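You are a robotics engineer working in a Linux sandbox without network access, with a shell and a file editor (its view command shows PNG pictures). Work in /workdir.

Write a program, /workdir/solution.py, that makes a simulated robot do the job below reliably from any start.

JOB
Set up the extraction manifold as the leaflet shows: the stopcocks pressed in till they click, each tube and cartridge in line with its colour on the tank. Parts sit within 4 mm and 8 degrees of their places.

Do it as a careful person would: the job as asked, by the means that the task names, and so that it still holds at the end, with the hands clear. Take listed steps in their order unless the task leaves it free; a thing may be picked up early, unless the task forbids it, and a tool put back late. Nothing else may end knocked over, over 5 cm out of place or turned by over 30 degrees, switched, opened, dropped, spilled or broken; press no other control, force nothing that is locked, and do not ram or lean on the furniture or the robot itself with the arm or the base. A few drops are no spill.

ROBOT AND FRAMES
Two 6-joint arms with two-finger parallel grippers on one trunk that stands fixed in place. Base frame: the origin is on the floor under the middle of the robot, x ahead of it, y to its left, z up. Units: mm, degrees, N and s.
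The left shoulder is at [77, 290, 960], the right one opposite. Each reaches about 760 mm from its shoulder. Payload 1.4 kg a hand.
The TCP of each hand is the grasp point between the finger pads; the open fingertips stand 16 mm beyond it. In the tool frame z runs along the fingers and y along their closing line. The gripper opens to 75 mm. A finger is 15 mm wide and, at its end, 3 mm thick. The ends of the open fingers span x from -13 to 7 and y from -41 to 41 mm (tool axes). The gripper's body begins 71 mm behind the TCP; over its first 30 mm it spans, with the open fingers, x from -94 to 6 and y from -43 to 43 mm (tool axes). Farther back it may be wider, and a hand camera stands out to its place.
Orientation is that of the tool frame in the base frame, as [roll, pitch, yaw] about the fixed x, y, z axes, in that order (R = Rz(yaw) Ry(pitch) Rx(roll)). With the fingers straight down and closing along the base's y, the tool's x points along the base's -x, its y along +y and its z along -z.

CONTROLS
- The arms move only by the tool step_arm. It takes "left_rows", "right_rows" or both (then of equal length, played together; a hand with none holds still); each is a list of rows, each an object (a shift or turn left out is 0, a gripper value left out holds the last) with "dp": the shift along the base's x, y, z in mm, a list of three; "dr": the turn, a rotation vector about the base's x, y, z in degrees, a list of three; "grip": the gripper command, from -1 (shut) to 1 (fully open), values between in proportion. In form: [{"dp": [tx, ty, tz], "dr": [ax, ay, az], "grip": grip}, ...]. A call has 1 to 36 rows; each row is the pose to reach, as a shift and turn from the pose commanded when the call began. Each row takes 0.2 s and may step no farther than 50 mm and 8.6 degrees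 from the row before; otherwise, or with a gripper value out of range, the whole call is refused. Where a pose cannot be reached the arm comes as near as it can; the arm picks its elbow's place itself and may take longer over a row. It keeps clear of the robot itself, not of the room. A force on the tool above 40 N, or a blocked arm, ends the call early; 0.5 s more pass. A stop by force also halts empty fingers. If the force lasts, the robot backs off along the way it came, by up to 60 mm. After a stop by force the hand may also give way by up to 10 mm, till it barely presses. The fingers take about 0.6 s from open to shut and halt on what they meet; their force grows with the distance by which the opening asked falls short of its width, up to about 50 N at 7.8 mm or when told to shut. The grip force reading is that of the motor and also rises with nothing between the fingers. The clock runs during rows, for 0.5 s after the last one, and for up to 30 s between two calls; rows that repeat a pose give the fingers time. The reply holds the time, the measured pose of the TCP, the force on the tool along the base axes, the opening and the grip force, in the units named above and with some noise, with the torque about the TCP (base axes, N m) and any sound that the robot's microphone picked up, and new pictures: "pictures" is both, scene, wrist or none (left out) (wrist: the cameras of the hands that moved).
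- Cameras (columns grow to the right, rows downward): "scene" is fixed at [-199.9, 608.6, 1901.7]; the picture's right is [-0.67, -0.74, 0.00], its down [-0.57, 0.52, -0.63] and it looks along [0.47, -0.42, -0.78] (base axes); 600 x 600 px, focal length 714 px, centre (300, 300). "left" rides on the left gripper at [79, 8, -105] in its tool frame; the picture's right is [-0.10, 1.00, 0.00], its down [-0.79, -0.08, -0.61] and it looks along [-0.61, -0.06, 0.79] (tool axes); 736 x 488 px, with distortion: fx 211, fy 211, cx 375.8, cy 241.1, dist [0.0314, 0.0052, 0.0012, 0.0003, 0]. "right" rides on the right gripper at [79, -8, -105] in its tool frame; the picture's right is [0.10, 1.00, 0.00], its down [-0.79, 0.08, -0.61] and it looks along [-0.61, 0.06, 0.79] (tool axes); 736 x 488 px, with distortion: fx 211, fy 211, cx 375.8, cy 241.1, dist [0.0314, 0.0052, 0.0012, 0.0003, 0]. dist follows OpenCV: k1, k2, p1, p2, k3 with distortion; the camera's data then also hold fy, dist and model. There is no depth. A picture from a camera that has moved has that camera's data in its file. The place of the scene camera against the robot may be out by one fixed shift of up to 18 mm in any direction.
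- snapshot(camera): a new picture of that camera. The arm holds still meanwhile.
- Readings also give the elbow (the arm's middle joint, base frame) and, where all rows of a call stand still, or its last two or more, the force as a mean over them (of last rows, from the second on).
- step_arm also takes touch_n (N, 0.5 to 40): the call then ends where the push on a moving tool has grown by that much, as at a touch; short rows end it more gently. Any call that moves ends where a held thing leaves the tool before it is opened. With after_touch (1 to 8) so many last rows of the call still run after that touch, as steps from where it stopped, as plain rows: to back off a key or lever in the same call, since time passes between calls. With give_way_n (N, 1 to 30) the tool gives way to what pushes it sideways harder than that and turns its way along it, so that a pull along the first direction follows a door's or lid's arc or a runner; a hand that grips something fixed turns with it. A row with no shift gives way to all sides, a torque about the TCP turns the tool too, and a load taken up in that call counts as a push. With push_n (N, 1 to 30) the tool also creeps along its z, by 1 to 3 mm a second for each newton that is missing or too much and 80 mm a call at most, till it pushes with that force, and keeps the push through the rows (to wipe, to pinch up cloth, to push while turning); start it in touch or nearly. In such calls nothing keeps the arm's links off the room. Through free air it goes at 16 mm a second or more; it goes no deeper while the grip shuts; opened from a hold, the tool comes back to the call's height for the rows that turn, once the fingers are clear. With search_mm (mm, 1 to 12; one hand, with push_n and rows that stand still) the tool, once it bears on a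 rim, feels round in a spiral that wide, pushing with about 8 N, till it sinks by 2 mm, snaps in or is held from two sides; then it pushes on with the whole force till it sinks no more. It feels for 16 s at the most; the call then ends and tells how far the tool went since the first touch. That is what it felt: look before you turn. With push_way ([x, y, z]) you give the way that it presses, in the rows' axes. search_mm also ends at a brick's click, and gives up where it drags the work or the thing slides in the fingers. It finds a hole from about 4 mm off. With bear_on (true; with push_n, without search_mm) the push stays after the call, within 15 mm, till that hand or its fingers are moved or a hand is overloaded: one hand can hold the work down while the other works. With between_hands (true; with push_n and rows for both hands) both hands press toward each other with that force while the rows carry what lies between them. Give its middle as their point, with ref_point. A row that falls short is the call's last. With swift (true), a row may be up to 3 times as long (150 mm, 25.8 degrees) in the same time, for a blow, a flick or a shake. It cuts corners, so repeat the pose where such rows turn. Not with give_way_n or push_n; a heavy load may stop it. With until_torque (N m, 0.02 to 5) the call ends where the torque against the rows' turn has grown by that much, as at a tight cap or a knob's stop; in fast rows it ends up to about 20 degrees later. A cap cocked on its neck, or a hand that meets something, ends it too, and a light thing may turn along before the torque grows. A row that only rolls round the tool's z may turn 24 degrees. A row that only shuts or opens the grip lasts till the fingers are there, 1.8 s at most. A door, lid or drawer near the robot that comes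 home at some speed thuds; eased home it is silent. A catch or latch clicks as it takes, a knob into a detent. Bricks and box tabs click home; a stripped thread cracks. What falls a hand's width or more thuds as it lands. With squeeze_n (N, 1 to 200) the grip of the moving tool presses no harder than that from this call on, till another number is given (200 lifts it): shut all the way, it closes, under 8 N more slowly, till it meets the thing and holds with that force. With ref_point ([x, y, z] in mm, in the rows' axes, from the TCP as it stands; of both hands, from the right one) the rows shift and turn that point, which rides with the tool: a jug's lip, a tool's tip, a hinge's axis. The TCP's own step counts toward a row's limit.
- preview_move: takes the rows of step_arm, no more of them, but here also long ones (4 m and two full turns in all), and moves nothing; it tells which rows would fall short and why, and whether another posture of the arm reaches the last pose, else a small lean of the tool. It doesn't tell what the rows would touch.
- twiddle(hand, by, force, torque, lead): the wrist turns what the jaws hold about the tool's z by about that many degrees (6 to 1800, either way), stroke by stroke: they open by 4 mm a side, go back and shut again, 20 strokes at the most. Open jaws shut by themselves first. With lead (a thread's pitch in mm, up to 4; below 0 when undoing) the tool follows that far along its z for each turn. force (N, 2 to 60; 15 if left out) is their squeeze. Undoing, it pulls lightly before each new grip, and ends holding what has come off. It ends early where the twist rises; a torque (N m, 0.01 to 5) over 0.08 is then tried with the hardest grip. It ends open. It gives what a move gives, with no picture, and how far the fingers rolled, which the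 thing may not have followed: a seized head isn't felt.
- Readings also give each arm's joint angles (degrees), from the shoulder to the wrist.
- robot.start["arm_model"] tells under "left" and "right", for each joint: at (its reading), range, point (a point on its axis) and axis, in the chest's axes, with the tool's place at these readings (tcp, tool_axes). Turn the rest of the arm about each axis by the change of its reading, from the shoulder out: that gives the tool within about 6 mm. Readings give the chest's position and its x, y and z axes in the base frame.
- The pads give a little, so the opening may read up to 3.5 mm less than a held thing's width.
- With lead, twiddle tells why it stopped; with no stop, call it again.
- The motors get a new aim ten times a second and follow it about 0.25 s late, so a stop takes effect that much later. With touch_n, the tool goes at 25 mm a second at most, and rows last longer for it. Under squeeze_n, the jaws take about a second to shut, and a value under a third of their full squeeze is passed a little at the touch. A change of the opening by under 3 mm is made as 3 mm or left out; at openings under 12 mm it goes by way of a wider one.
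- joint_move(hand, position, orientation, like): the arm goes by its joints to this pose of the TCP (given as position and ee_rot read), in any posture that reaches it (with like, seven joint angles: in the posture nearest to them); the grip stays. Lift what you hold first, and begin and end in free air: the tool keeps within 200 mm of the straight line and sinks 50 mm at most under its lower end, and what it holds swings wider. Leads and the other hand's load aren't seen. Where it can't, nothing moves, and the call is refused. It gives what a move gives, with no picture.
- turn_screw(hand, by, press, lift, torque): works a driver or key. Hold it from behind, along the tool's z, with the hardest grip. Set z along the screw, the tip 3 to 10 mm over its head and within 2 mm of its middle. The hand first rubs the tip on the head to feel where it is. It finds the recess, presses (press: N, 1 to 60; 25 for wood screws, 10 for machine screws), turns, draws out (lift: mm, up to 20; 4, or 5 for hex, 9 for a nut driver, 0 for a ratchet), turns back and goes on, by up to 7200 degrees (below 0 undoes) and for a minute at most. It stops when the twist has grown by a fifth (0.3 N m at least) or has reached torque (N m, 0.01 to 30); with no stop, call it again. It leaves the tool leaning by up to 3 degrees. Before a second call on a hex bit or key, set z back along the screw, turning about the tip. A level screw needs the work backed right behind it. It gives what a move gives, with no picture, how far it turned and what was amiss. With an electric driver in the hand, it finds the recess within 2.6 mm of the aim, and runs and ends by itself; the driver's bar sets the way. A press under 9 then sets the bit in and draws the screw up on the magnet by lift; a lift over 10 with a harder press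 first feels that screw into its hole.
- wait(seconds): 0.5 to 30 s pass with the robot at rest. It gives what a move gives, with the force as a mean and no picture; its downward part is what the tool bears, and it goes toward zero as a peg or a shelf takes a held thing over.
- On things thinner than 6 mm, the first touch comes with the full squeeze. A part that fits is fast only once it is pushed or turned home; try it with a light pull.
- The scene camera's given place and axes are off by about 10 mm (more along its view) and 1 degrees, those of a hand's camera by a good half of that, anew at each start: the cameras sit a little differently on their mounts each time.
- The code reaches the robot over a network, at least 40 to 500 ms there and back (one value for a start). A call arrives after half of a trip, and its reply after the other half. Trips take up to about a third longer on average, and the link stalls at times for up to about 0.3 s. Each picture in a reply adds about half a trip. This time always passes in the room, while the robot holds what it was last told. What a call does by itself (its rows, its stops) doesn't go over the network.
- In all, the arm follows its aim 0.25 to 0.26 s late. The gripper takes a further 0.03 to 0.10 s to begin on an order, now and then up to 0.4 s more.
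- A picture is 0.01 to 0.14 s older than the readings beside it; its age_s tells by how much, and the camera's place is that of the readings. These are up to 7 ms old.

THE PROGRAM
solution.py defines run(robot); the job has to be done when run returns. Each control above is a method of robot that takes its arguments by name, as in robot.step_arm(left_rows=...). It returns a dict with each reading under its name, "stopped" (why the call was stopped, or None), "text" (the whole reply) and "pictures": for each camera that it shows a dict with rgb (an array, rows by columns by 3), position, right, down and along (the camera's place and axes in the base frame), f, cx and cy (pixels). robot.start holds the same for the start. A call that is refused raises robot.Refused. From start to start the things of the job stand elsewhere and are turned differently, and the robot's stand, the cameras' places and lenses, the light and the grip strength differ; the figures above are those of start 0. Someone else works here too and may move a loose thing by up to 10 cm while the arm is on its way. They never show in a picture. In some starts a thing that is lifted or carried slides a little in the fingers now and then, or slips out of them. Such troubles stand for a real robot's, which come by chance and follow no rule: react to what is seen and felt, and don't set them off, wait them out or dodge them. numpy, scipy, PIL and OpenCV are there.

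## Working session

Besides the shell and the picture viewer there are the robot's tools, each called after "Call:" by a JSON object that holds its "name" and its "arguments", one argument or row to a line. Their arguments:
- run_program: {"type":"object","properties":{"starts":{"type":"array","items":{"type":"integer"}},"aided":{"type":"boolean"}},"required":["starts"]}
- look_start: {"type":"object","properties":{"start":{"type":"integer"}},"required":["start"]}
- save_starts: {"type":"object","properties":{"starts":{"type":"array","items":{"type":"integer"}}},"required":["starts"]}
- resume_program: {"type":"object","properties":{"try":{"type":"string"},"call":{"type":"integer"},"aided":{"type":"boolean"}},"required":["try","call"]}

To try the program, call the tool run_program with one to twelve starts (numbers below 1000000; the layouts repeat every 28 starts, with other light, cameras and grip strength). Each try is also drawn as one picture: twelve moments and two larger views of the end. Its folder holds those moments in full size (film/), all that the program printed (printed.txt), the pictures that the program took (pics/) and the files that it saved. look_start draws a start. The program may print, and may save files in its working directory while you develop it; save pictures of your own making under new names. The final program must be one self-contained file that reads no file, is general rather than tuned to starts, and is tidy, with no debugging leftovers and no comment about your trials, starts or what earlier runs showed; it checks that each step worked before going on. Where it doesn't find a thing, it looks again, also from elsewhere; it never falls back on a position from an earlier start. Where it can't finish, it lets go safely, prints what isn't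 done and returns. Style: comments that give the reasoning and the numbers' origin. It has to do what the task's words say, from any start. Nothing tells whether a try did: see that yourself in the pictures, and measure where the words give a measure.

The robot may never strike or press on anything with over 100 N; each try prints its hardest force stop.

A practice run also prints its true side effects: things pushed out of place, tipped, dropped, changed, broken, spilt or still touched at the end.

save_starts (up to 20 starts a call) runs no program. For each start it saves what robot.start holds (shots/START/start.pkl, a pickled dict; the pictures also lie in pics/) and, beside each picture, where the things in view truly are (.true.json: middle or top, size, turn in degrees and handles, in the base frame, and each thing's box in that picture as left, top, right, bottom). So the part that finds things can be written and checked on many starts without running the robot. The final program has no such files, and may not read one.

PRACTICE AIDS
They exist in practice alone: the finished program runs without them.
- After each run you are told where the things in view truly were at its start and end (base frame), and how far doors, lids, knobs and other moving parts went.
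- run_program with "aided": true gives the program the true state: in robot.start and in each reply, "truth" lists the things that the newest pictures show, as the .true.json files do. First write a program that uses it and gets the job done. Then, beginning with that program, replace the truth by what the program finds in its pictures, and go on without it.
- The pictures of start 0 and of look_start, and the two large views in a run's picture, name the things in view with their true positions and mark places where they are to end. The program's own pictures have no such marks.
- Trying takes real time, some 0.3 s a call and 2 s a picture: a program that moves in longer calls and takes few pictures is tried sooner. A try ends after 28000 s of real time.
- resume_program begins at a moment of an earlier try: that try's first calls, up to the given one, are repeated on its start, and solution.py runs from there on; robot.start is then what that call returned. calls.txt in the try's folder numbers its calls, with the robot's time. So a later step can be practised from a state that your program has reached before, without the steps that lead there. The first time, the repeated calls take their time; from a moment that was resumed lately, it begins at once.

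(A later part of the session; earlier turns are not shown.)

```bash
cd /workdir; cat src/e_hand.py
```

```text
# ---------------------------------------------------------------- moving the hands

def hand_pose(position, heading, tilt):
    """The tool with its fingers leaning from straight down by tilt toward heading, and closing level."""
    return pose(position, np.multiply.outer(heading, Z)) @ pose(degrees=np.multiply.outer(180 - np.array(tilt), Y))


def between(start, end, spacing):
    """Poses along the straight way from start to end, at most that many mm, or a quarter as many degrees, apart."""
    step = difference(end, start)
    count = int(max(norm(step[:3]), 4 * norm(step[3:])) / spacing) + 1
    return moved(start, np.outer(np.arange(1, count + 1) / count, step))


def clearance(poses, points, obstacles, enough):
    """For each pose of a tool, how near these points of it come to the table or an obstacle; `enough` at the most."""
    places = apply(poses, points).reshape(-1, 3)
    nearest = np.minimum(places[:, 2] - TABLE, enough)
    for shape, T in obstacles:
        corners = apply(T, np.vstack([hull.points for hull, _, _ in shape.solids]))
        near = ((places > corners.min(0) - enough) & (places < corners.max(0) + enough)).all(1)
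        nearest[near] = np.minimum(nearest[near], shape.distance(apply(inverse(T), places[near]), enough))
    return nearest.reshape(len(poses), len(points)).min(1)


class Hand(Arm):
    """An arm that moves its true tool, as the filter knows it, and keeps off the things that are known."""

    # A straight elbow has to swing far for a millimetre, which jerks the hand. This much slack keeps it bent by 28 degrees.
    SLACK = 16

    def __init__(self, robot, world, name):
        super().__init__(world.belief, name, robot.start)
        self.robot, self.world = robot, world
        self.side = 1 if name == "left" else -1
        self.other, self.calibrated = None, False
        self.fingers = Thing(world, "fingers", finger_shape(self.width))
        self.gripper = Thing(world, "gripper", gripper_shape())
        for part in (self.fingers, self.gripper):
            part.parent, part.found = self, True
        self.finger_skin, self.gripper_skin = finger_shape(0.02).skin(4), self.gripper.shape.skin(14)

    def send(self, steps, width=None, **options):
        grip = {} if width is None else {"grip": float(np.clip(2 * width / OPEN - 1, -1, 1))}
        rows = [{"dp": step[:3].tolist(), "dr": step[3:].tolist(), **grip} for step in np.array(steps, float)]
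        reply = self.robot.step_arm(**{self.name + "_rows": rows}, **options)
        for hand in (self, self.other):
            hand.read(reply)
        self.fingers.shape = finger_shape(self.width)
        part = self.held
        # The pads give by up to 3.5 mm; fingers that are nearer than that hold nothing.
        if part and self.width < part.girth - 5:
            self.held, self.load = None, 0
            part.lose()
            raise Setback(f"the {part.name} has slipped out of the fingers")
        if part and any(sound in str(reply.get("heard")) for sound in ("snap", "click")):
            part.clicked = True
        return reply

    def grip(self, width, **options):
        return self.send(np.zeros((2, 6)), width, **options)

    def steps_to(self, goals):
        """The rows that lead to these true poses. They count from the reading, so the arm's present sag is kept."""
        readings = inverse(self.error(self.solve(goals)[0])) @ moved(goals, -self.belief.mean[self.rest])
        return difference(readings, self.reading)

    def eased(self, goal):
        """The goal, or if that would stretch the arm too far, the goal leant back about the held part's foot."""
        foot = pose((inverse(self.pose()) @ self.held.pose())[:3, 3]) if self.held else np.eye(4)
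        axis = unit(np.cross(goal[:3, 3] - self.points[0], Z))
        for _ in range(3):
            lack = self.SLACK - self.slack(goal[None])[0]
            # The wrist is some 260 mm from the foot, so a degree gains 4.5 mm.
            if 0.5 < lack < np.inf:
                goal = moved(goal @ foot, np.r_[0, 0, 0, axis * lack / 4.5]) @ inverse(foot)
        return goal

    def go(self, goal, pace=25, **options):
        """Straight to a pose, at that many mm a row."""
        goal = self.eased(goal)
        while True:
            way = between(self.pose(), goal, pace)
            if self.send(self.steps_to(way[:36]), **options)["stopped"]:
                raise Setback(f"the {self.name} hand has met something on its way")
            if len(way) <= 36:
                return

    def nudge(self, T, step):
        """Shifts and turns the pose T, which rides with the tool. Two more rows let the joints stop creeping."""
        steps = self.steps_to(between(self.pose(), self.eased(moved(T, step) @ inverse(T) @ self.pose()), 5))
        if self.send(np.vstack([steps, steps[-1], steps[-1]]))["stopped"]:
            raise Setback(f"the {self.name} hand is blocked")

    def settle(self, goal, within):
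        """The joints stick and slip by about 1 mm, so this repeats small moves till one of them ends near enough."""
        for _ in range(6):
            step = difference(self.eased(goal), self.pose())
            if norm(step[:2]) < within and abs(step[2]) < 1 + within and norm(step[3:]) < 0.5 + within / 2:
                return
            self.nudge(self.pose(), 0.7 * step)

    def press(self, most):
        """Pushes straight down, harder and harder till the held part clicks in or that force is reached, and eases off.

        The wrist is twenty times as soft as the elbow, so a hand that is just sent lower pushes along its slant and
        tips the tank. Instead each joint is aimed off by what its share of an upright force takes."""
        angles, (tool, points, axes) = self.angles, self.links(self.angles[None])
        give = np.degrees(np.cross(axes[0], tool[0, :3, 3] - points[0]) / 1000 / self.STIFFNESS[:, None])
        offsets, demand = [np.zeros(6)], np.zeros(3)
        for force in np.arange(0, most, 2.0):
            demand += 2 * Z + (0.2, 0.2, 0.4) * (force * Z - self.force)
            offset = difference(self.links((angles - give @ demand)[None])[0][0], tool[0])
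            # With its aim 140 mm or 30 degrees away the arm counts as blocked, and at 40 N it stops.
            share = max(norm(offset[:3]) / 130, norm(offset[3:]) / 28, 1)
            step = difference(moved(tool[0], offset / share), moved(tool[0], offsets[-1]))
            if self.send(np.outer([1 / 3, 2 / 3, 1, 1, 1], step))["stopped"]:
                return
            offsets.append(offset / share)
            if self.held.clicked or share > 1 or norm(self.force) > 34:
                break
        self.send(difference(moved(tool[0], offsets[::-1] + offsets[:1]), moved(tool[0], offsets[-1])))

    def skin(self, width):
        apart = np.sign(self.finger_skin[:, 1:2]) * width / 2 * Y
        return np.vstack([self.finger_skin + apart, self.gripper_skin])

    def travel(self, goal, width=None):
        """Straight, or else up, across and down: the lowest way on which hand and load pass everything by 15 mm."""
        here, obstacles = self.pose(), self.world.obstacles(self)
        points = self.skin(max(self.width, width or 0))
        if self.held:
            points = np.vstack([points, apply(inverse(here) @ self.held.pose(), self.held.shape.skin(12))])
        for level in min(here[2, 3], goal[2, 3]) + np.arange(0, 400, 12):
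            up, over = (self.eased(raised(T, max(level - T[2, 3], 0))) for T in (here, goal))
            way = np.concatenate([up[None], between(up, over, 15)])
            room = clearance(way, points, obstacles, 15)
            # Where an end of it lies between things, the way may narrow toward that end, down to 6 mm.
            needs = [max(room[end] - 1, 6) + 0.25 * norm(way[:, :3, 3] - way[end, :3, 3], axis=1) for end in (0, -1)]
            if (room >= np.minimum(np.minimum(*needs), 15)).all():
                break
        else:
            raise Setback(f"the {self.name} hand finds no free way")
        for leg, grip in ((up, None), (over, width), (goal, None)):
            if norm(difference(leg, self.pose())) > 5 or grip:
                self.go(leg, width=grip)

    def let_go(self, part):
        """Opens the fingers as far as gives them most room inside and out, and draws them 40 mm back along themselves.

        That way is as free as the grasp was. Going up, they might catch under a cartridge's rim."""
        here, obstacles = self.pose()[None], self.world.obstacles(self, part)
        gap = max((3.5, 5, 6.5, 8), key=lambda gap: clearance(here, self.skin(part.girth + 2 * gap), obstacles, gap)[0])
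        self.grip(part.girth + 2 * gap)
        self.go(self.pose() @ pose(-40 * Z), 6)

    def picture(self):
        self.last = self.world.see(self, self.send(np.zeros((1, 6)), pictures="wrist")["pictures"][self.name])
        return self.last

    def look(self, *sought):
        """Takes a picture, searches it for the sought things, and learns from all that it shows.

        Returns for each thing in view the share of its outline that is borne out."""
        picture, world = self.picture(), self.world
        found = [thing for thing in sought if world.seek(self, picture, thing)]
        shares = world.absorb(self, picture, skip=[member for thing in found for member in world.family(thing)])
        # The small parts show few edges; their colour in its place proves as much.
        shares.update(dict.fromkeys(world.read_marks(self, picture) | set(found), 1))
        return shares

    def calibrate(self):
        """Finds the camera's true mount from the outline of the open fingers."""
        picture, prior = self.picture(), self.belief.mean
        for shift in grid((0, -6, 6), (0, -6, 6)):
            self.belief.mean = prior.copy()
            self.belief.mean[self.mount][:2] += shift
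            cov, tally = self.world.fit(self, picture, [self.fingers], prior, 10)
            due, agree = tally[self.fingers]
            if agree > 0.85 * due:
                self.belief.cov, self.calibrated = cov, True
                return
        self.belief.mean = prior
```

```bash
cd /workdir; sed -n 1,240p src/f_job.py
```

```text
# ---------------------------------------------------------------- the job

class Seat:
    """A place for a part, on a base or (with none) on the table."""

    def __init__(self, base, local, entry, port=None, falls=(0,)):
        self.base, self.local = base, local
        self.port = port        # which of the tank's labels tells the colour that belongs here
        self.entry = entry      # how far above it the part first meets what takes it
        self.falls = falls      # how far above it the part may be let go

    def pose(self):
        return self.base.pose() @ self.local if self.base else self.local


class Part(Thing):
    """A thing to be put in. It is gripped on an upright round piece of it."""

    def __init__(self, world, name, shape, girth, height, depth, play=0.2, mass=0.0, twist=0.02, squeeze=200):
        super().__init__(world, name, shape, play)
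        self.girth = girth      # the diameter of the gripped piece
        self.height = height    # where the tool's axis crosses the part's
        self.depth = depth      # how far beyond the TCP that is
        self.mass, self.squeeze = mass, squeeze
        self.twist = twist      # by how many degrees the fingers may turn it as they close or open
        self.keyed = twist > 1  # whether that turn shows, and so matters
        self.home = self.seat = None    # where it was taken from, and where it is to go
        self.fall = 0           # how far above its seat it is to be let go
        self.clicked = False

    def grasp(self, heading, tilt):
        """The tool in the part's frame."""
        return hand_pose(self.height * Z, heading, tilt) @ pose(-self.depth * Z)

    def slips(self):
        """Its steps in the fingers, in its own axes: a mm down, a mm forward, a degree of swing, a degree of twist."""
        tool = inverse(self.pose()) @ self.parent.pose()
        across, down = tool[:3, 1], -self.pose()[2, :3]
        return np.array([np.r_[down, 0, 0, 0], np.r_[np.cross(down, across), 0, 0, 0],
                         np.r_[np.cross(apply(tool, self.depth * Z), np.radians(across)), across], np.r_[0, 0, 0, Z]])

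    def slacken(self, swing, forward=0.2, down=1):
        """Allows for a slip in the fingers by that many degrees and mm."""
        slips = self.slips() * np.array([[down], [forward], [swing], [0.2 * self.keyed]])
        self.belief.cov[self.slot, self.slot] += slips.T @ slips
        self.loosen([0.15, 0.15, 0.1, 0.15, 0.15, 0])

    def pass_to(self, hand, T):
        """Notes that it has been gripped at T. The pads centre it between them and set it square to their closing line."""
        gripped = inverse(hand.pose()) @ T @ pose(self.height * Z)
        axis = gripped[:3, 2]
        gripped = moved(gripped, np.r_[-gripped[1, 3] * Y, np.degrees(np.cross(axis, axis * (1, 0, 1)))])
        self.put(hand, gripped @ pose(-self.height * Z), [0.3, 0.3, 0.3, 0.4, 0.4, self.twist])
        self.slacken(1.5, 0.8)

    def lose(self):
        """It may also have dropped into its seat, or back to where it was taken from."""
        super().lose()
        sigmas = [0.5, 0.5, 2, 1, 1, self.twist] if self.small else [12, 12, 8, 4, 3, 8]
        for seat in (self.home, self.seat):
            if seat and seat.base and norm((seat.pose() - self.local)[:2, 3]) < 30:
                self.whereabouts.insert(0, (seat.base, seat.local, sigmas))


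# Where a hand looks from, as x, y and z from a spot on the table, heading and tilt; y and heading count outward.
VIEWS = [(-115, 0, 230, 0, 20), (-90, 90, 190, 15, 15), (-90, -170, 200, -30, 30), (-40, -40, 190, 15, 35),
         (-130, -50, 280, 0, 15), (-110, -150, 280, 0, 30), (-110, 120, 260, 0, 30), (10, 30, 260, 0, 25)]


class Job:
    def __init__(self, robot):
        world = self.world = World()
        self.left, self.right = self.hands = [Hand(robot, world, name) for name in ("left", "right")]
        self.left.other, self.right.other = self.right, self.left
        self.tank = Thing(world, "tank", tank_shape(), 0.4)
        self.tube_board = Thing(world, "tube board", tube_board_shape(), 0.1)
        self.cartridge_board = Thing(world, "cartridge board", cartridge_board_shape(), 0.1)
        self.rack = Part(world, "rack", rack_shape(), 13.8, 100, 3, 0.8, 0.15, 2)
        self.lid = Part(world, "lid", lid_shape(), 23.8, 55, 0, 1.0, 0.25, 2)
        self.tubes = [Part(world, "tube", tube_shape(), 16, 93, 11) for _ in SLOTS]
        self.stopcocks = [Part(world, "stopcock", stopcock_shape(), 12.4, 26, 7, twist=12) for _ in SLOTS]
        # A cartridge is held by its thin rim, which the full squeeze would sink into the pads till it sticks there.
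        self.cartridges = [Part(world, "cartridge", cartridge_shape(), 19.6, 63, 5, squeeze=20) for _ in SLOTS]
        for parts, board, y, z, entry in ((self.tubes, self.tube_board, 0, 0, 40),
                                          (self.cartridges, self.cartridge_board, 0, 0, 36),
                                          (self.stopcocks, self.cartridge_board, COCK_ROW, COCK_FOOT, COCK_TIP)):
            for part, x in zip(parts, SLOTS):
                part.home, part.found = Seat(board, pose((x, y, MAT + z)), entry), True
                part.put(board, part.home.local, [0.3, 0.3, 0.2, 0.3, 0.3, min(part.twist, 2)])
        # The things lie across the bench, the tank in the middle; the search reaches 160 mm and 40 degrees each way.
        for thing, y, z in ((self.tank, 0, 0), (self.tube_board, 300, 0), (self.lid, 300, MAT),
                            (self.cartridge_board, -300, 0), (self.rack, -300, MAT)):
            thing.whereabouts = [(None, pose((510, y, TABLE + z), -90 * Z), [80, 80, 0.2, 0.05, 0.05, 20])]

    # ------------------------------------------------------------ finding

    def find(self, hand, things, spot, least=2):
        """Looks over the table round a spot from one place after another. What does not show twice is lost."""
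        sightings = dict.fromkeys(things, 0)
        for count, (x, y, z, heading, tilt) in enumerate(VIEWS):
            if count >= least and min(sightings.values()) >= 2:
                break
            view = hand_pose((spot[0] + x, spot[1] + hand.side * y, TABLE + z), hand.side * heading, tilt)[None]
            room = clearance(view, hand.skin(OPEN), self.world.obstacles(hand), 25)
            if hand.slack(view)[0] > hand.SLACK and room[0] >= 25:
                hand.travel(view[0], OPEN)
                if not hand.calibrated:
                    hand.calibrate()
                if hand.calibrated:
                    shares = hand.look(*(thing for thing in things if not (thing.small and thing.found)))
                    for thing in things:
                        sightings[thing] += shares.get(thing, 0) > 0.6
        for thing in things:
            if sightings[thing] < 2 and thing.found:
                thing.lose()

    def survey(self):
        """Each hand looks over its side of the table and the middle. Four views apiece teach the arm's errors."""
        for hand, things in ((self.right, (self.cartridge_board, self.rack, self.tank)),
                             (self.left, (self.tube_board, self.lid, self.tank))):
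            self.find(hand, things, (510, 300 * hand.side), 4)
            self.park(hand)

    def find_lost(self):
        """The nearer hand looks first, then the other one, as far as they are empty."""
        for thing in self.world.things:
            spot = thing.pose()[:2, 3]
            for hand in sorted(self.hands, key=lambda hand: -hand.side * spot[1]):
                if not thing.found and not hand.held:
                    self.park(hand.other)
                    self.find(hand, [thing], spot)
            if not thing.found:
                raise Setback(f"the {thing.name} is not found")

    def look(self, hands, *expected):
        """These hands look. The expected things must show, and no loose thing in view may have left its place."""
        best = {}
        for hand in hands:
            for thing, share in hand.look().items():
                best[thing] = max(share, best.get(thing, 0))
        if hands[0].held:
            self.world.follow(hands[0].held, hands)
        loose = [thing for thing in (self.tank, self.rack, self.lid) if thing.parent is None and thing in best]
        # A thing that bears others is borne out by them too.
        gone = [thing for thing in loose if max(best.get(member, 0) for member in self.world.family(thing)) < 0.25]
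        gone += [thing for thing in expected if best.get(thing, 0) < (0.25 if thing.small else 0.35)]
        if gone:
            gone[0].lose()
            raise Setback(f"the {gone[0].name} is not where it should be")

    def park(self, hand):
        hand.travel(hand_pose((370, 430 * hand.side, 1000), 0, 30))

    # ------------------------------------------------------------ planning

    def effort(self, hand, part, T, grasps, lift, lean=0, falls=(0,)):
        """For each grasp of the part at T, how awkward it is, and by how much it is best held higher.

        It has to be steered up to `lift` above T, where it may have to lean by that many degrees to be in reach."""
        poses, obstacles = T @ grasps, self.world.obstacles(part, *self.hands)
        low, high, over_rim = (hand.slack(raised(poses, height)) - hand.SLACK
                               for height in (0, lift, max(lift, TABLE + TANK_RIM + 15 - T[2, 3])))
        reached = (low > 4) & (high > -4.5 * lean) & (over_rim > -60)
        # The steering is steadier the more the elbow is bent, up to some 45 degrees or 30 mm more slack.
        strain = ((30 - high).clip(0, 30) / 10) ** 2 + (over_rim.clip(max=0) / 12) ** 2
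        costs = np.full((len(falls), len(poses)), np.inf)
        for cost, fall in zip(costs, falls):
            room = clearance(raised(poses[reached], fall), hand.skin(part.girth + 6), obstacles, 7)
            cost[reached] = np.where(room > 0, 0.3 * (7 - room) ** 2 + 0.4 * fall, np.inf)
        # Near its shoulder, pointing away from it and downward, the arm presses best.
        outward = poses[:, :3, 3] - hand.points[0]
        askew = (heading_of(poses[:, :3, 2]) - heading_of(outward) + 180) % 360 - 180
        posture = (norm(outward, axis=1) / 250) ** 2 + (askew / 30) ** 2 + 5 * (1 + poses[:, 2, 2])
        return costs.min(0) + strain + posture, np.array(falls)[costs.argmin(0)]

    def plan(self, parts, seat):
        """Chooses one of the parts, the hand, the grasp and the fall: in reach at both ends and clear of all around.

        A round part may arrive turned by any angle, so its frame is turned to make the same grasp hold at both ends."""
        headings, tilts = np.arange(-20, 201, 10.0), np.arange(20, 76, 5.0)
        grasps = parts[0].grasp(*grid(tilts, headings).T[::-1])
        spins = headings[:, None] - headings
        plans = []
        for hand in self.hands:
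            at_seat, falls = (v.reshape(len(tilts), 1, -1) for v in
                              self.effort(hand, parts[0], seat.pose(), grasps, seat.entry + 10, 6, seat.falls))
            for part in parts:
                # The steeper the hand, the harder it can press: 25 N at 45 degrees, 35 N at 30. A second press needs that.
                again = part in self.stopcocks and part.parent is seat.base
                at_pick = self.effort(hand, part, part.pose(), grasps, 15 if again else 45)[0].reshape(len(tilts), -1, 1)
                total = at_pick + at_seat + 3 * again * tilts[:, None, None] + np.where(part.keyed & (spins != 0), np.inf, 0)
                t, p, s = np.unravel_index(total.argmin(), total.shape)
                plans.append((total.min(), part, hand, part.grasp(headings[s], tilts[t]), spins[p, s], falls[t, 0, s]))
        cost, part, hand, grasp, spin, fall = min(plans, key=lambda plan: plan[0])
        if np.isinf(cost):
            raise Setback(f"the {part.name} or its place is out of reach")
        part.seat, part.fall = seat, fall
        return part, hand, grasp, pose(degrees=spin * Z)

    def watch(self, hand, part, grasp, seat):
        """Brings the idle hand's camera to where it sees the part's way in, best at right angles to the other camera."""
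        stations = [part.pose()] + [raised(seat.pose(), height) for height in (0, seat.entry + 20)]
        busy = [(shape, T @ grasp) for T in stations for shape in (hand.other.fingers.shape, hand.other.gripper.shape)]
        standing = self.world.obstacles(part, *self.hands)
        place = apply(seat.pose(), (seat.entry + 5) * Z)
        # The place is to lie beside and below the fingers, which fill the middle of the picture.
        distances, sideways, headings, tilts = grid((160, 200, 250, 310), (-0.9, 0, 0.9), range(-60, 16, 15), (20, 35, 50)).T
        spots = distances[:, None] * unit(np.outer(sideways, X) - 0.35 * Y + Z)
        poses = hand_pose((0, 0, 0), hand.side * headings, tilts)
        poses[:, :3, 3] = place - np.einsum("nij,nj->ni", poses[:, :3, :3], apply(hand.lens, spots))
        cameras = poses @ hand.lens
        eyes = cameras[:, :3, 3]
        other_sight = unit((place - (seat.pose() @ grasp @ hand.other.lens)[:3, 3])[:2])
        costs = distances / 60 + 3 * (unit((place - eyes)[:, :2]) @ other_sight) ** 2
        for shape, T in standing + busy[-2:]:
            costs += 3 * shape.hides(apply(inverse(T), place), apply(inverse(T), eyes), np.zeros(len(eyes)))
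        if seat.base is self.tank:
            # The glass does not show, so the labels have to: inside the picture, and from the front.
            labels = apply(inverse(cameras) @ self.tank.pose(), grid(PORTS, [LABEL_Y], [LABEL_Z]))
            facing = (unit(labels) * (inverse(cameras) @ self.tank.pose())[:, None, :3, 1]).sum(2)
            costs -= 8 * ((np.abs(labels[..., :2]) < labels[..., 2:] * (1.5, 0.95)).all(2) * facing.clip(0, 0.7)).mean(1)
        # The hand keeps short of the leaflet behind the tank, above the tank's rim, and to its own side.
        x, y, z = poses[:, :3, 3].T
        free = (x < place[0] + 30) & (z > TABLE + TANK_RIM + 20) & (hand.side * (y - place[1]) > 50)
        free &= hand.slack(poses) > hand.SLACK
        obstacles = standing + busy + [(part.shape, T) for T in stations]
        costs[~free] = np.inf
        costs[free] += 30 - clearance(poses[free], hand.skin(hand.width), obstacles, 30)
        if free.any():
            hand.travel(poses[costs.argmin()])
        else:
            self.park(hand)

    # ------------------------------------------------------------ handling a part

    def pick(self, hand, part, grasp, spin):
        hand.travel(raised(part.pose() @ spin @ grasp, 38), part.girth + 14)
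        self.look([hand], part)
        if part.seat.port is not None and part.colour() != self.tank.colour(part.seat.port):
            part.seat = None
```

```bash
cd /workdir; sed -n 241,460p src/f_job.py; cat dev/debug.py dev/resume.py dev/ex10.py
```

```text
            raise Setback(f"seen from near, the {part.name} is {COLOUR_NAMES[part.colour()]}, unlike its label")
        hand.settle(raised(part.pose() @ spin @ grasp, 30), 1.5)
        hand.go(raised(part.pose() @ spin @ grasp, 1), 6)
        self.look([hand], part)
        hand.settle(part.pose() @ spin @ grasp, 0.8)
        hand.grip(0, squeeze_n=part.squeeze)
        if abs(hand.width - part.girth + 1) > 3:
            hand.let_go(part)
            part.lose()
            raise Setback(f"the fingers have missed the {part.name}")
        base, T = part.parent, part.pose() @ spin
        if base is not part.seat.base:
            part.home = Seat(base, inverse(base.pose()) @ T, part.home.entry) if base else Seat(None, T, 10)
        part.jolt()
        part.pass_to(hand, T)
        hand.held = part
        self.look([hand])

    def carry(self, hand, seat):
        part = hand.held
        hand.load = part.mass
        hand.go(raised(hand.pose(), 45), 6)
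        self.look([hand])
        hand.travel(raised(seat.pose(), seat.entry + 15) @ inverse(part.pose()) @ hand.pose())

    def lower(self, hand, T, entry, end, aside=(0, 0)):
        """Lowers the held part to that height over T, steering it as it goes, unless it comes to bear first.

        Till it has entered, it is aimed aside by so many mm."""
        part, lag, height = hand.held, 0, np.inf
        # A joint that sticks makes up for it at the next step; a lag that lasts is a push, of some 3 N at 6 mm.
        while lag < (6 if height < entry + 3 else 10):
            step = difference(T, part.pose())
            height = -step[2]
            if height < end + 0.7:
                break
            if height > entry - 6:
                step[:2] += aside
            # Short steps where it enters and where it lands: each one also takes out some of the miss sideways.
            stride = min(2.5 if height > entry - 5 else np.clip(height - end - 4, 2.5, 12), height - end + 0.3)
            hand.nudge(part.pose(), np.r_[0.7 * step[:2], -stride, 0.4 * step[3:]])
            lag = max(0, 0.85 * lag + part.pose()[2, 3] - T[2, 3] - height + stride)
        if lag > 3:
            hand.send([np.r_[(lag - 2) * Z, 0, 0, 0]] * 3)
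            part.slacken(3)

    def gauge(self, hand, seat):
        """Where the held part is against a seat that it may just have touched."""
        if seat.base:
            seat.base.jolt()
        self.look([hand, hand.other])
        return difference(hand.held.pose(), seat.pose())

    def insert(self, hand, seat, fall, height):
        """Lines the held part up at that height over a seat and lowers it. Returns whether it has gone in.

        Where it lands on the rim, it goes up and aims anew."""
        part = hand.held
        for attempt in range(6):
            for _ in range(5):
                self.look([hand, hand.other])
                step = difference(raised(seat.pose(), height), part.pose())
                if norm(step[:2]) < 1.5 and abs(step[2]) < 3 and norm(step[3:]) < 1.5:
                    break
                hand.nudge(part.pose(), step)
            # Later attempts feel round in a spiral, in case the pictures mislead the same way each time. It widens to
            # 2 mm for a tip and to 6 mm for the rack or the lid, half as much again as what takes them forgives.
            aside = apply(pose(degrees=137 * attempt * Z), max(attempt - 1, 0) * (0.5 if part.small else 1.5) * X)
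            self.lower(hand, seat.pose(), seat.entry, fall + 3, aside[:2])
            miss = self.gauge(hand, seat)
            # A tip has but 0.35 mm of play. The funnel round its hole guides it in once the push outdoes the joints' friction.
            if 5.5 <= miss[2] < seat.entry + 2 < 12 and norm(miss[:2]) < 3.2:
                hand.press(10)
                part.slacken(3)
                miss = self.gauge(hand, seat)
            # A tip that is as low as that, and over the hole, is in it. Beside the hole it would be 4 mm off or more.
            if miss[2] < fall + 5.5 and norm(miss[:2]) < 3.2 and norm(miss[3:]) < 6:
                self.lower(hand, seat.pose(), seat.entry, fall + 0.8)
                return True
            height = seat.entry + 8
            hand.go(raised(hand.pose(), height - miss[2]), 5)
        return False

    def release(self, hand, seat):
        part = hand.held
        hand.held, hand.load = None, 0
        part.put(seat.base, seat.local, [2 * part.play, 2 * part.play, 1, 0.5, 0.5, 1 if part.clicked else part.twist])
        part.jolt()
        hand.let_go(part)

    def put_back(self, hand):
        """Takes the held part back to where it was. Should that fail, it is set down on whatever is under it."""
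        part, home = hand.held, hand.held.home
        try:
            self.park(hand.other)
            self.carry(hand, home)
            if part.small:
                self.watch(hand.other, part, inverse(part.pose()) @ hand.pose(), home)
            self.insert(hand, home, 0, home.entry + 8)
        finally:
            if hand.held:
                T = part.pose()
                self.lower(hand, raised(T, home.pose()[2, 3] - T[2, 3]), 0, 0.8)
                self.release(hand, home)

    # ------------------------------------------------------------ the steps

    def candidates(self, parts, seat):
        """The part that is meant for a seat, or else the free ones that are most like the port's label."""
        free = [part for part in parts if not part.seat]
        if free and seat.port is not None:
            colour = self.tank.colour(seat.port)
            likest = max(free, key=lambda part: unit(part.votes[0])[colour])
            free = [part for part in free if part.colour() == colour] or [likest]
        return [part for part in parts if part.seat is seat] or free

    def misfit(self, part):
        """How a part misses its seat, if it does. The limits leave a fifth of the job's own for the pictures' errors."""
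        if not part.found or not part.seat or part.parent is not part.seat.base:
            return "is not in its place"
        miss = difference(part.pose(), part.seat.pose())
        if norm(miss[:3]) > 3.2 or norm(miss[3:]) > 6.4:
            return f"sits {norm(miss[:3]):.1f} mm and {norm(miss[3:]):.1f} degrees off"

    def flaw(self, part):
        return self.misfit(part) or ("has not clicked" if part in self.stopcocks and not part.clicked else None)

    def set_in(self, parts, seat):
        """One try at a step, from whatever state the last one has left."""
        self.find_lost()
        parts = self.candidates(parts, seat)
        part, hand = parts[0], parts[0].carrier()
        # What has clicked in can be neither shifted nor turned.
        if not self.flaw(part) or part.clicked and not hand:
            return
        inside = part.parent is seat.base
        if hand:
            grasp = inverse(part.pose()) @ hand.pose()
        else:
            part, hand, grasp, spin = self.plan(parts, seat)
        # The idle hand comes to watch as soon as the busy one is out of its way, and not while their arms would cross.
        crossing = not inside and hand.side * part.pose()[1, 3] < -100
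        if inside:
            self.watch(hand.other, part, grasp, seat)
        elif crossing:
            self.park(hand.other)
        if not hand.held:
            self.pick(hand, part, grasp, spin)
        if crossing:
            self.carry(hand, seat)
            self.watch(hand.other, part, grasp, seat)
        elif not inside:
            self.watch(hand.other, part, grasp, seat)
            self.carry(hand, seat)
        # What only sits askew need not come out of its hole to be set right.
        if not part.clicked and not self.insert(hand, seat, part.fall, part.fall + 4 if inside else seat.entry + 8):
            self.put_back(hand)
            raise Setback(f"the {part.name} does not go in")
        if part in self.stopcocks and not part.clicked:
            hand.press(36)
        self.release(hand, seat)
        self.look([hand, hand.other], part)
        if self.flaw(part):
            raise Setback(f"the {part.name} {self.flaw(part)}")

    def inspect(self):
        """Looks once more at all that stands on the tank."""
        self.park(self.right)
        self.find(self.left, [self.lid] + self.stopcocks + self.cartridges, self.tank.pose()[:2, 3] - 40 * X[:2])

    def persist(self, action, *arguments):
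        for tries_left in reversed(range(6)):
            try:
                return action(*arguments)
            except Setback as setback:
                print("Setback:", setback)
                if not tries_left:
                    raise

    def assemble(self):
        """The leaflet's steps. Each row is filled from its far end, so that the hand does not reach over what stands."""
        self.persist(self.survey)
        # Next to the tank's end walls the fingers have no room at full depth; there a tube slides the last bit.
        lower = [([self.rack], Seat(self.tank, pose(TANK_FLOOR * Z), TANK_RIM - TANK_FLOOR, None, (0, 3)))]
        lower += [(self.tubes, Seat(self.rack, pose((x, 0, RACK_FLOOR)), RACK_TOP - RACK_FLOOR, port, (0, 6, 12)))
                  for port, x in enumerate(PORTS)][::-1]
        upper = [([self.lid], Seat(self.tank, pose(LID_SEAT * Z), LID_UNDERSIDE))]
        upper += [(self.stopcocks, Seat(self.lid, pose((x, 0, PORT_TOP - COCK_TIP)), COCK_TIP)) for x in PORTS]
        # Work on a base may shift it, so the rack is checked again under its tubes, and all on top at the end.
        for step in lower + lower + upper:
            self.persist(self.set_in, *step)
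        for port, stopcock in enumerate(sorted(self.stopcocks, key=lambda part: part.seat.local[0, 3])):
            upper.append((self.cartridges, Seat(stopcock, pose((COCK_TOP - CARTRIDGE_TIP) * Z), CARTRIDGE_TIP, port)))
            self.persist(self.set_in, *upper[-1])
        self.persist(self.inspect)
        for step in upper:
            self.persist(self.set_in, *step)

    def finish(self, hand):
        if hand.held:
            self.put_back(hand)
        self.park(hand)

    def report(self):
        for parts in ([self.rack], self.tubes, [self.lid], self.stopcocks, self.cartridges):
            flaws = [flaw for flaw in map(self.flaw, parts) if flaw]
            for flaw in dict.fromkeys(flaws):
                print(f"Not done: {parts[0].name} {flaw} ({flaws.count(flaw)} of {len(parts)})")


def run(robot):
    job = Job(robot)
    for action in (job.assemble, lambda: job.persist(job.finish, job.right), lambda: job.persist(job.finish, job.left)):
        try:
            action()
        except (Setback, robot.Refused) as trouble:
            print("Given up:", trouble)
    job.report()


# ======== development hooks
import pickle, time, os, traceback, builtins
np.set_printoptions(precision=1, suppress=True, linewidth=200)
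_LOG = open("log.txt", "w"); _N = [0]; _T0 = time.time()
def _p(*w):
    builtins.print(_N[0], *[np.round(x, 1) if isinstance(x, (float, np.floating)) else x for x in w], file=_LOG, flush=True)
def print(*w):
    builtins.print(_N[0], *w); _p("!!", *w)
class _Robot:
    def __init__(s, r): s.r = r; s.start = r.start; s.Refused = r.Refused; s.truth = None; s.calls = []
    def __getattr__(s, n):
        def call(**k):
            rep = getattr(s.r, n)(**k); _N[0] += 1
            if rep.get("truth"): s.truth = rep["truth"]
            extra = {a: b for a, b in rep.items() if not a.startswith(("left_", "right_", "chest", "left joints", "right joints", "stops so", "stopped in")) and a not in ("text", "pictures", "truth", "time_s", "taken") and b}
            if "pictures" not in k or extra:
                h = "left" if "left_rows" in k else "right"; rows = k.get(h + "_rows", [{"dp": [0], "dr": [0]}])
                _p("   ", n[:4], h[0], len(rows), np.array(rows[-1]["dp"]), np.array(rows[-1]["dr"]), {a: b for a, b in k.items() if "rows" not in a} or "", "->", rep[h + "_position"], "F", rep[h + "_force"], "w", rep[h + "_width"], rep[h + "_finger_force"], ("EXTRA", extra) if extra else "")
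            s.calls.append((n, k, {a: b for a, b in rep.items() if a != "pictures"}))
            return rep
        return call
def _draw(W, arm, pic, k=2):
    im = cv2.resize((pic.rgb * 0.9).clip(0, 255).astype(np.uint8), None, fx=k, fy=k, interpolation=cv2.INTER_CUBIC)
    for p in W.outlines(arm.camera()[0], pic, [t for t in W.things if t.known()])[2]:
        cv2.circle(im, tuple(int(round(a)) for a in (p + .5) * k - .5), 1, (255, 0, 255), -1)
    return im[::-1, ::-1, ::-1]
_PLAIN = (int, float, bool, str, np.ndarray, np.floating, np.integer, np.bool_, tuple, type(None))
def _state(W):
    ix = lambda p: None if p is None else W.things.index(p) if isinstance(p, Thing) else p.name
    return dict(mean=W.belief.mean.copy(), cov=W.belief.cov[np.triu_indices(len(W.belief.cov))],
                things=[(ix(t.parent), {k: (v.copy() if isinstance(v, np.ndarray) else v) for k, v in vars(t).items() if k in ("local", "found", "votes", "lying", "clicked", "fall")}) for t in W.things],
                seats=[{k: (ix(getattr(t, k).base), getattr(t, k).local, getattr(t, k).entry) for k in ("home", "seat") if getattr(t, k, None)} for t in W.things],
                where=[[(ix(p), l, s) for p, l, s in t.whereabouts] for t in W.things],
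                arms={t.parent.name: {k: getattr(t.parent, k, None) for k in ("reading", "angles", "width", "load", "greys", "lens", "calibrated", "force")} for t in W.things if t.name == "fingers"})
_picture = Hand.picture
def _picture2(self):
    pic = _picture(self)
    if DEBUG_STATE: st = _state(self.world); st["arm"] = self.name; pickle.dump(st, open("s%04d.pkl" % _N[0], "wb"))
    self._before = self.pose(); self._pic = pic; self._n = _N[0]
    return pic
Hand.picture = _picture2
_look = Hand.look
def _look2(self, *a, **k):
    held = self.other.held or self.held
    h0 = held and inverse(held.parent.pose()) @ held.pose()
    raw = {}; absorb = self.world.absorb
    self.world.absorb = lambda *a, **k: (raw.update(absorb(*a, **k)), dict(raw))[1]
    try: shares = _look(self, *a, **k); pic = self._pic
    finally: del self.world.absorb
    by = {}
    for t, v in raw.items(): by.setdefault(t.name[:5] + ("B" if "board" in t.name else "") + ("*" if t is held else ""), []).append(v)
    _p("  look", self.name[0], "jump", difference(self.pose(), self._before)[:3], " ".join("%s %.2f" % (n, np.median(v)) for n, v in by.items()))
    if DEBUG_PICS: cv2.imwrite("v%04d.jpg" % _N[0], _draw(self.world, self, pic), [cv2.IMWRITE_JPEG_QUALITY, 75])
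    return shares
Hand.look = _look2
def _wrap(cls, name, tell):
    f = getattr(cls, name)
    def g(self, *a, **k):
        r = f(self, *a, **k); _p("*", name, *tell(self, r, *a)); return r
    setattr(cls, name, g)
def _ht(T): return int(round(heading_of(T[:3, 2]))), int(round(np.degrees(np.arccos(-T[2, 2]))))
def _room(job, r, part, seat):
    ob = job.world.obstacles(part, *job.hands); sk = r[0].skin(part.girth + 6)
    return clearance(np.array([part.pose() @ r[2] @ r[1], raised(seat.pose() @ r[1], part.fall)]), sk, ob, 8)
_follow = World.follow
def _follow2(self, part, arms):
    g = pose(part.height * Z); T0 = inverse(part.parent.pose()) @ part.pose() @ g; n = []; fit = self.fit
    self.fit = lambda *a: (n.append(fit(*a)), n[-1])[1]
    try: _follow(self, part, arms)
    finally: del self.fit
    d = difference(inverse(part.parent.pose()) @ part.pose() @ g, T0)
    _p("  JUMP held" if norm(d[:3]) > 2 or norm(d[3:]) > 2.5 else "  follow", part.name, [tuple(int(v) for v in t.get(part, (0, 0))) for _, t in n[:len(arms)]], d)
    if DEBUG_PICS:
        for arm in arms: cv2.imwrite("v%04d.jpg" % arm._n, _draw(self, arm, arm.last), [cv2.IMWRITE_JPEG_QUALITY, 75])
World.follow = _follow2
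_wrap(World, "search", lambda s, r, arm, pic, t, *a: (arm.name[0], t.name, r, t.pose()[:3, 3], heading_of(t.pose()[:3, 0])))
_wrap(Job, "plan", lambda s, r, parts, seat: (r[0].name, s.world.things.index(r[0]), r[1].name, _ht(r[2]), "spin", turn_of(r[3])[2], "fall", r[0].fall, "room", _room(s, r[1:], r[0], seat), "slack", r[1].slack(np.array([r[0].pose() @ r[3] @ r[2], raised(seat.pose() @ r[2], seat.entry + 10)]))))
_wrap(Job, "watch", lambda s, r, hand, *a: (hand.name, hand.pose()[:3, 3], _ht(hand.pose())))
_wrap(Job, "pick", lambda s, r, hand, part, grasp, spin: (part.name, hand.width, difference(part.pose() @ grasp, hand.pose())))
_wrap(Job, "lower", lambda s, r, hand, T, entry, end, *a: (hand.held.name, float(end), difference(hand.held.pose(), T), hand.force))
_wrap(Hand, "press", lambda s, r, most: (s.held.clicked if most > 20 else "feel", max(c[2][s.name + "_force"][2] for c in s.robot.calls[-4:]), s.force))
def _off(s, part): return difference(part.pose(), part.seat.pose()) if part.seat and part.parent is part.seat.base else ""
_wrap(Job, "release", lambda s, r, hand, seat: ("lid", _off(s, s.lid), "rack", _off(s, s.rack), "real %.0f cpu %.0f" % (time.time() - _T0, time.process_time())))
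_wrap(Job, "report", lambda s, r: ["\n     %s %s %s" % (p.name, p.pose()[:3, 3], _off(s, p)) for p in s.world.things if isinstance(p, Part)])
DEBUG_PICS = DEBUG_STATE = True
_run = run
def run(robot):
    r = _Robot(robot)
    try: _run(r)
    except Exception: _p(traceback.format_exc()); builtins.print(traceback.format_exc()[-400:])
    finally:
        pickle.dump(({k: v for k, v in robot.start.items()}, r.calls), open("calls.pkl", "wb")); builtins.print("real %.0f" % (time.time() - _T0))


def _restore(job, st):
    W = job.world; n = len(st["mean"]); C = np.zeros((n, n)); C[np.triu_indices(n)] = st["cov"]
    W.belief.mean, W.belief.cov = st["mean"].copy(), C + C.T - np.diag(np.diag(C))
    hands = {h.name: h for h in job.hands}
    for t, row in zip(W.things, st["things"]):
        p, d = row if len(row) == 2 else (row[0], dict(local=row[1], found=row[2], votes=row[3]))
        t.parent = None if p is None else hands[p] if isinstance(p, str) else W.things[p]
        vars(t).update(d)
        if isinstance(t, Part) and isinstance(p, str): hands[p].held = t
    th = lambda i: None if i is None else W.things[i]
    for t, seats, where in zip(W.things, st.get("seats", []), st.get("where", [])):
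        t.whereabouts = [(th(p), l, s) for p, l, s in where]
        if "home" in seats: t.home = Seat(th(seats["home"][0]), *seats["home"][1:])
        if "seat" in seats: t.seat = Seat(th(seats["seat"][0]), *seats["seat"][1:])
    for name, d in st["arms"].items():
        hands[name].calibrated = True
        for k, v in d.items():
            if v is not None: setattr(hands[name], k, v)
        hands[name].fingers.shape = finger_shape(hands[name].width)
def _resumed(robot, tries):
    """tries: list of (first folder, state file); picks the one whose reading fits."""
    best = None
    for first, state in tries:
        st = pickle.load(open("/workdir/runs/" + state, "rb"))
        if "left_position" not in robot.start: best = (0, first, st); break
        d = sum(norm(st["arms"][h]["reading"][:3, 3] - robot.start[h + "_position"]) for h in ("left", "right"))
        if best is None or d < best[0]: best = (d, first, st)
    _p("resumed", best[:2])
    robot.start = pickle.load(open("/workdir/runs/" + best[1] + "/calls.pkl", "rb"))[0]
    job = Job(robot); _restore(job, best[2]); return job


def _run(robot):
    job = Job(robot); job.survey()
    rng = np.random.default_rng(int(abs(job.tank.pose()[1, 3]) * 1000))
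    for part, hand in ((job.stopcocks[0], job.right), (job.cartridges[rng.integers(6)], job.right), (job.tubes[rng.integers(6)], job.left)):
        try:
            part.seat = Seat(job.lid, np.eye(4), 10); job.park(hand.other)
            job.pick(hand, part, part.grasp(90 - 20 * hand.side, 45), np.eye(4))
            hand.go(raised(hand.pose(), 45), 6); job.look([hand])
            hand.go(raised(hand.pose(), 100))
            way = (job.tank.pose() - part.pose())[:3, 3] * (1, 1, 0)
            hand.go(pose(way * rng.uniform(0, 1) * max(0.05, 1 - 150 / norm(way))) @ hand.pose())
            spot = part.pose()[:2, 3]; hand.held = None; hand.grip(40); robot.wait(seconds=3); part.lose()
            _p("* dropped", part.name, job.world.things.index(part), spot)
            robot.snapshot(camera="scene")
            for x, y, z, heading, tilt in VIEWS[:4] + [(-60, 0, 150, 0, 10), (-20, -80, 150, -20, 20)]:
                view = hand_pose((spot[0] + x, spot[1] + hand.side * y, TABLE + z), hand.side * heading, tilt)[None]
                if hand.slack(view)[0] > hand.SLACK and clearance(view, hand.skin(OPEN), job.world.obstacles(hand), 25)[0] >= 25:
                    hand.travel(view[0], OPEN); hand.look()
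        except Setback as s: print("Setback", s)
```

```bash
cd /workdir; grep -n EXTRA runs/022_start1/log.txt | cut -c1-400; echo; for r in 124:640 119:549 113:494; do s=${r%:*}; n=${r#*:}; echo "== $s"; awk -v n=$n '$1>=n-9 && $1<=n' runs/021_start$s/log.txt | cut -c1-230; done
```

```text
50:28     step r 2 [0. 0. 0.] [0. 0. 0.] {'squeeze_n': 200} -> [375.9, -168.7, 781.3] F [1.0, 0.9, -0.6] w 11.4 50.4 ('EXTRA', {'stopped': 'stopped in row 1 (right hand): the force on the tool passed its limit at 40 N (the readings are from after the stop); the commanded pose is now the measured one'})
59:34     step r 2 [0. 0. 0.] [0. 0. 0.]  -> [421.6, -114.2, 926.1] F [0.8, 0.2, 0.7] w 40.3 0.1 ('EXTRA', {'heard': 'thud'})
70:    _p("   ", n[:4], h[0], len(rows), np.array(rows[-1]["dp"]), np.array(rows[-1]["dr"]), {a: b for a, b in k.items() if "rows" not in a} or "", "->", rep[h + "_position"], "F", rep[h + "_force"], "w", rep[h + "_width"], rep[h + "_finger_force"], ("EXTRA", extra) if extra else "")

== 124
631     step r 3 [ 1.   0.3 -0.4] [ 0.  -0.2  0. ]  -> [363.3, -283.9, 787.1] F [-0.1, -0.8, 2.0] w 26.2 0.1 
632     step r 3 [-0.5  0.6 -0. ] [-0.   0.1  0.1]  -> [363.4, -283.5, 787.7] F [-0.3, 0.2, -1.4] w 26.2 0.1 
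633     step r 3 [-0.6  0.3 -0.4] [-0.   0.2  0. ]  -> [362.1, -283.3, 787.2] F [-0.2, -0.1, -0.5] w 26.2 0.1 
634     step r 2 [0. 0. 0.] [0. 0. 0.]  -> [362.5, -282.8, 787.6] F [-0.7, -0.1, 1.6] w 11.3 57.2 
635   look r jump [ 0.1 -0.4  0.2] tank 1.00 cartrB 0.96 rack 0.50 tube 0.39 stopc 0.80 cartr 1.00 
635 * pick stopcock 11.3 [ 0.2  0.1  0.1 -0.2  0.3  0.9]
636     step l 6 [ 46.5 117.1  30.1] [ 0.  -0.4  4.8]  -> [588.8, 168.9, 969.8] F [3.8, -1.2, 1.3] w 22.4 0.0 
636 * watch left [585.6 168.9 971.4] (-14, 35)
637     step r 8 [ 0.6 -0.3 45.5] [-0. -0.  0.]  -> [361.9, -282.7, 832.7] F [0.2, -0.7, -2.2] w 11.3 57.7 
638   look r jump [ 0.1 -0.5 -0.2] tank 0.99 cartrB 0.93 rack 0.31 lid 0.78 tube 0.39 stopc* 0.73 stopc 0.92 cartr 0.93 held [ 0.1 -0.2 -0.1 -0.2 -0.1  0.2]
639     step r 5 [  1.   -0.7 108.8] [-0. -0. -0.]  -> [364.9, -283.4, 943.0] F [-0.9, 0.3, -0.9] w 11.3 58.4 
640     step r 15 [194.7 298.8   3.2] [ 2.2 -0.2  2.5]  -> [418.5, -195.4, 941.0] F [1.8, 1.1, 1.1] w 0.0 42.2 ('EXTRA', {'stopped': 'stopped in row 5 (right hand): the held thing left the tool; the commanded pose is now the measu
640 !! Setback: the stopcock has slipped out of the fingers
== 119
540     step r 3 [-0.8  0.1 -0.6] [0.1 0.1 0. ]  -> [385.5, -259.7, 772.7] F [0.4, 0.0, -1.6] w 26.3 0.1 
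541     step r 3 [-0.3 -0.6 -0.5] [ 0.1  0.1 -0.1]  -> [385.2, -261.4, 772.6] F [-0.2, 0.3, -1.6] w 26.3 0.0 
542     step r 3 [-0.1  0.5 -0.4] [-0.3  0.  -0. ]  -> [385.3, -259.8, 772.3] F [0.5, -0.6, -0.6] w 26.3 0.0 
543     step r 3 [-0.1 -0.6 -0.1] [ 0.   0.1 -0.1]  -> [385.3, -261.1, 772.5] F [0.3, -0.2, -0.2] w 26.3 0.0 
544     step r 2 [0. 0. 0.] [0. 0. 0.]  -> [384.6, -260.0, 772.3] F [0.9, -0.2, -0.1] w 11.2 53.2 
545   look r jump [ 0.  -0.1  0.5] tank 0.99 cartrB 0.15 rack 0.36 lid 0.58 tube 0.43 stopc 0.59 cartr 0.93 
545 * pick stopcock 11.2 [ 0.5 -0.1 -0.3  0.1 -0.2 -0.3]
546     step l 6 [ 48.4 125.2  29.9] [ -3.2 -15.3  -1.8]  -> [579.6, 250.2, 973.7] F [4.8, -0.4, 0.7] w 22.4 0.1 
546 * watch left [579.  255.1 969.7] (-14, 34)
547     step r 8 [ 0.5 -0.  44.8] [ 0. -0.  0.]  -> [384.0, -261.1, 817.5] F [-0.5, -0.6, -3.0] w 11.2 53.5 
548   look r jump [-0.1 -0.5 -0.7] tank 0.97 cartrB 0.98 rack 0.38 lid 0.63 tube 0.18 stopc* 0.59 stopc 0.77 cartr 1.00 held [-0.4  0.1  0.   0.1 -0.1  0.5]
549     step r 5 [  1.1  -0.  120.2] [ 0.  -0.1  0. ]  -> [387.1, -260.6, 935.8] F [0.6, 0.5, -2.0] w 0.0 38.5 ('EXTRA', {'stopped': 'stopped in row 5 (right hand): the held thing left the tool; the commanded pose is now the measu
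549 !! Setback: the stopcock has slipped out of the fingers
== 113
485     step l 3 [ 0.6  0.4 -1.8] [-0.2 -0.3 -0.2]  -> [373.5, -165.6, 813.7] F [1.8, -4.2, -1.4] w 26.2 0.1 
486     step l 3 [ 0.7 -0.7  2.7] [-0.1 -0.2 -0.1]  -> [375.0, -167.4, 816.9] F [-0.2, 1.3, -1.6] w 26.2 0.0 
487     step l 5 [ -0.8   0.1 -28.4] [0.2 0.1 0.1]  -> [374.1, -166.9, 791.9] F [-2.8, 3.1, 1.2] w 26.2 0.1 
488   look l jump [-0.4 -0.6 -0. ] tank 0.69 cartrB 0.71 rack 0.62 lid 1.00 tube 0.54 stopc 0.68 cartr 0.95 
489     step l 3 [ 0.4 -0.1 -2.8] [-0.   0.   0.1]  -> [374.4, -166.8, 788.3] F [-1.1, 3.3, 1.1] w 26.2 0.1 
490     step l 2 [0. 0. 0.] [0. 0. 0.]  -> [375.1, -168.1, 789.3] F [2.0, -1.5, 2.4] w 11.3 50.9 
491   look l jump [-0.2 -0.4 -0.3] tank 0.63 cartrB 0.52 rack 0.62 tube 0.57 stopc 0.64 cartr 0.89 
491 * pick stopcock 11.3 [-0.3  0.6 -2.6 -0.6 -0.5 -0.2]
492     step l 8 [ 0.3  0.9 45.1] [-0.  0. -0.]  -> [374.9, -166.7, 830.8] F [0.0, -1.7, -1.4] w 11.3 50.8 
493   look l jump [-0.5 -0.1 -1.2] tank 0.75 cartrB 0.84 rack 0.47 lid 1.00 tube 0.46 stopc* 0.68 stopc 0.77 cartr 0.95 held [ 0.5  0.7 -0.3  0.6 -0.5  0.5]
494     step l 5 [  0.1   3.1 107.8] [-1.3 -0.9  0. ]  -> [375.1, -163.0, 941.8] F [-1.3, -0.1, 1.1] w 0.0 36.5 ('EXTRA', {'stopped': 'stopped in row 5 (left hand): the held thing left the tool; the commanded pose is now the measu
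494 !! Setback: the stopcock has slipped out of the fingers
```

```bash
cd /workdir; ls runs/021_start124 | grep -v '^[sv][0-9]'; cat runs/021_start124/printed.txt | head -20; grep -l "slipped" runs/0*/printed.txt; cat dev/sm.sh
```

```text
calls.pkl
calls.txt
film
film.png
log.txt
pics
printed.txt
solution.py
505 Setback: the stopcock has not clicked
589 Setback: the stopcock has not clicked
640 Setback: the stopcock has slipped out of the fingers
660 Setback: the stopcock is not found
680 Setback: the stopcock is not found
701 Setback: the stopcock is not found
721 Setback: the stopcock is not found
741 Setback: the stopcock is not found
741 Given up: the stopcock is not found
742 Not done: stopcock is not in its place (2 of 6)
742 Not done: cartridge is not in its place (6 of 6)
real 2019
runs/011_start13/printed.txt
runs/021_start113/printed.txt
runs/021_start119/printed.txt
runs/021_start124/printed.txt
#!/bin/sh
# summary of runs
for d in "$@"; do f=/workdir/runs/$d/log.txt; echo "== $d calls $(tail -25 $f | grep -o '^[0-9]*' | tail -1) jumps $(grep -c 'JUMP . scene' $f)/$(grep JUMP $f | grep -vc scene) lowers $(grep -c '\* lower .* [0-9]*[3-9]\.0 ' $f) $(grep '\* release' $f | tail -1 | sed 's/.*release//')"; grep '!!\|Traceback\|Error' $f | cut -c1-150; grep EXTRA $f | grep -v "snap\|click" | sed 's/ step.*EXTRA//' | cut -c1-170| head -8; done
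```

```bash
cd /workdir; cat runs/011_start13/printed.txt | head; grep -n "left the tool" runs/0*/log.txt | cut -c1-160; for d in runs/020_* runs/021_*; do echo -n "$(basename $d): "; grep -c '\* pick' $d/log.txt | tr '\n' ' '; grep 'slipped' $d/log.txt | head -1 | tr '\n' ' '; echo; done
```

```text
30 Setback: the rack has slipped out of the fingers
real 2286
runs/011_start13/log.txt:37:30     step r 8 [ 0.2 -0.2 45. ] [-0. -0.  0.]  -> [560.8, -257.8, 890.4] F [-0.2, 0.1, -2.2] w 0.0 34.8 ('EXTRA', {'stopped': 'stop
runs/021_start113/log.txt:598:494     step l 5 [  0.1   3.1 107.8] [-1.3 -0.9  0. ]  -> [375.1, -163.0, 941.8] F [-1.3, -0.1, 1.1] w 0.0 36.5 ('EXTRA', {'stoppe
runs/021_start119/log.txt:660:549     step r 5 [  1.1  -0.  120.2] [ 0.  -0.1  0. ]  -> [387.1, -260.6, 935.8] F [0.6, 0.5, -2.0] w 0.0 38.5 ('EXTRA', {'stopped
runs/021_start124/log.txt:776:640     step r 15 [194.7 298.8   3.2] [ 2.2 -0.2  2.5]  -> [418.5, -195.4, 941.0] F [1.8, 1.1, 1.1] w 0.0 42.2 ('EXTRA', {'stopped
020_start58: 22 
020_start60: 16 
020_start62: 22 
020_start65: 9 
020_start68: 19 
020_start71: 21 
020_start72: 20 
020_start73: 21 
020_start74: 21 
020_start76: 21 
020_start77: 20 
020_start83: 21 
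021_start112: 21 
021_start113: 9 494 !! Setback: the stopcock has slipped out of the fingers 
021_start115: 20 
021_start116: 22 
021_start117: 20 
021_start119: 12 549 !! Setback: the stopcock has slipped out of the fingers 
021_start120: 20 
021_start121: 20 
021_start122: 14 
021_start123: 20 
021_start124: 15 640 !! Setback: the stopcock has slipped out of the fingers 
021_start130: 20 
```

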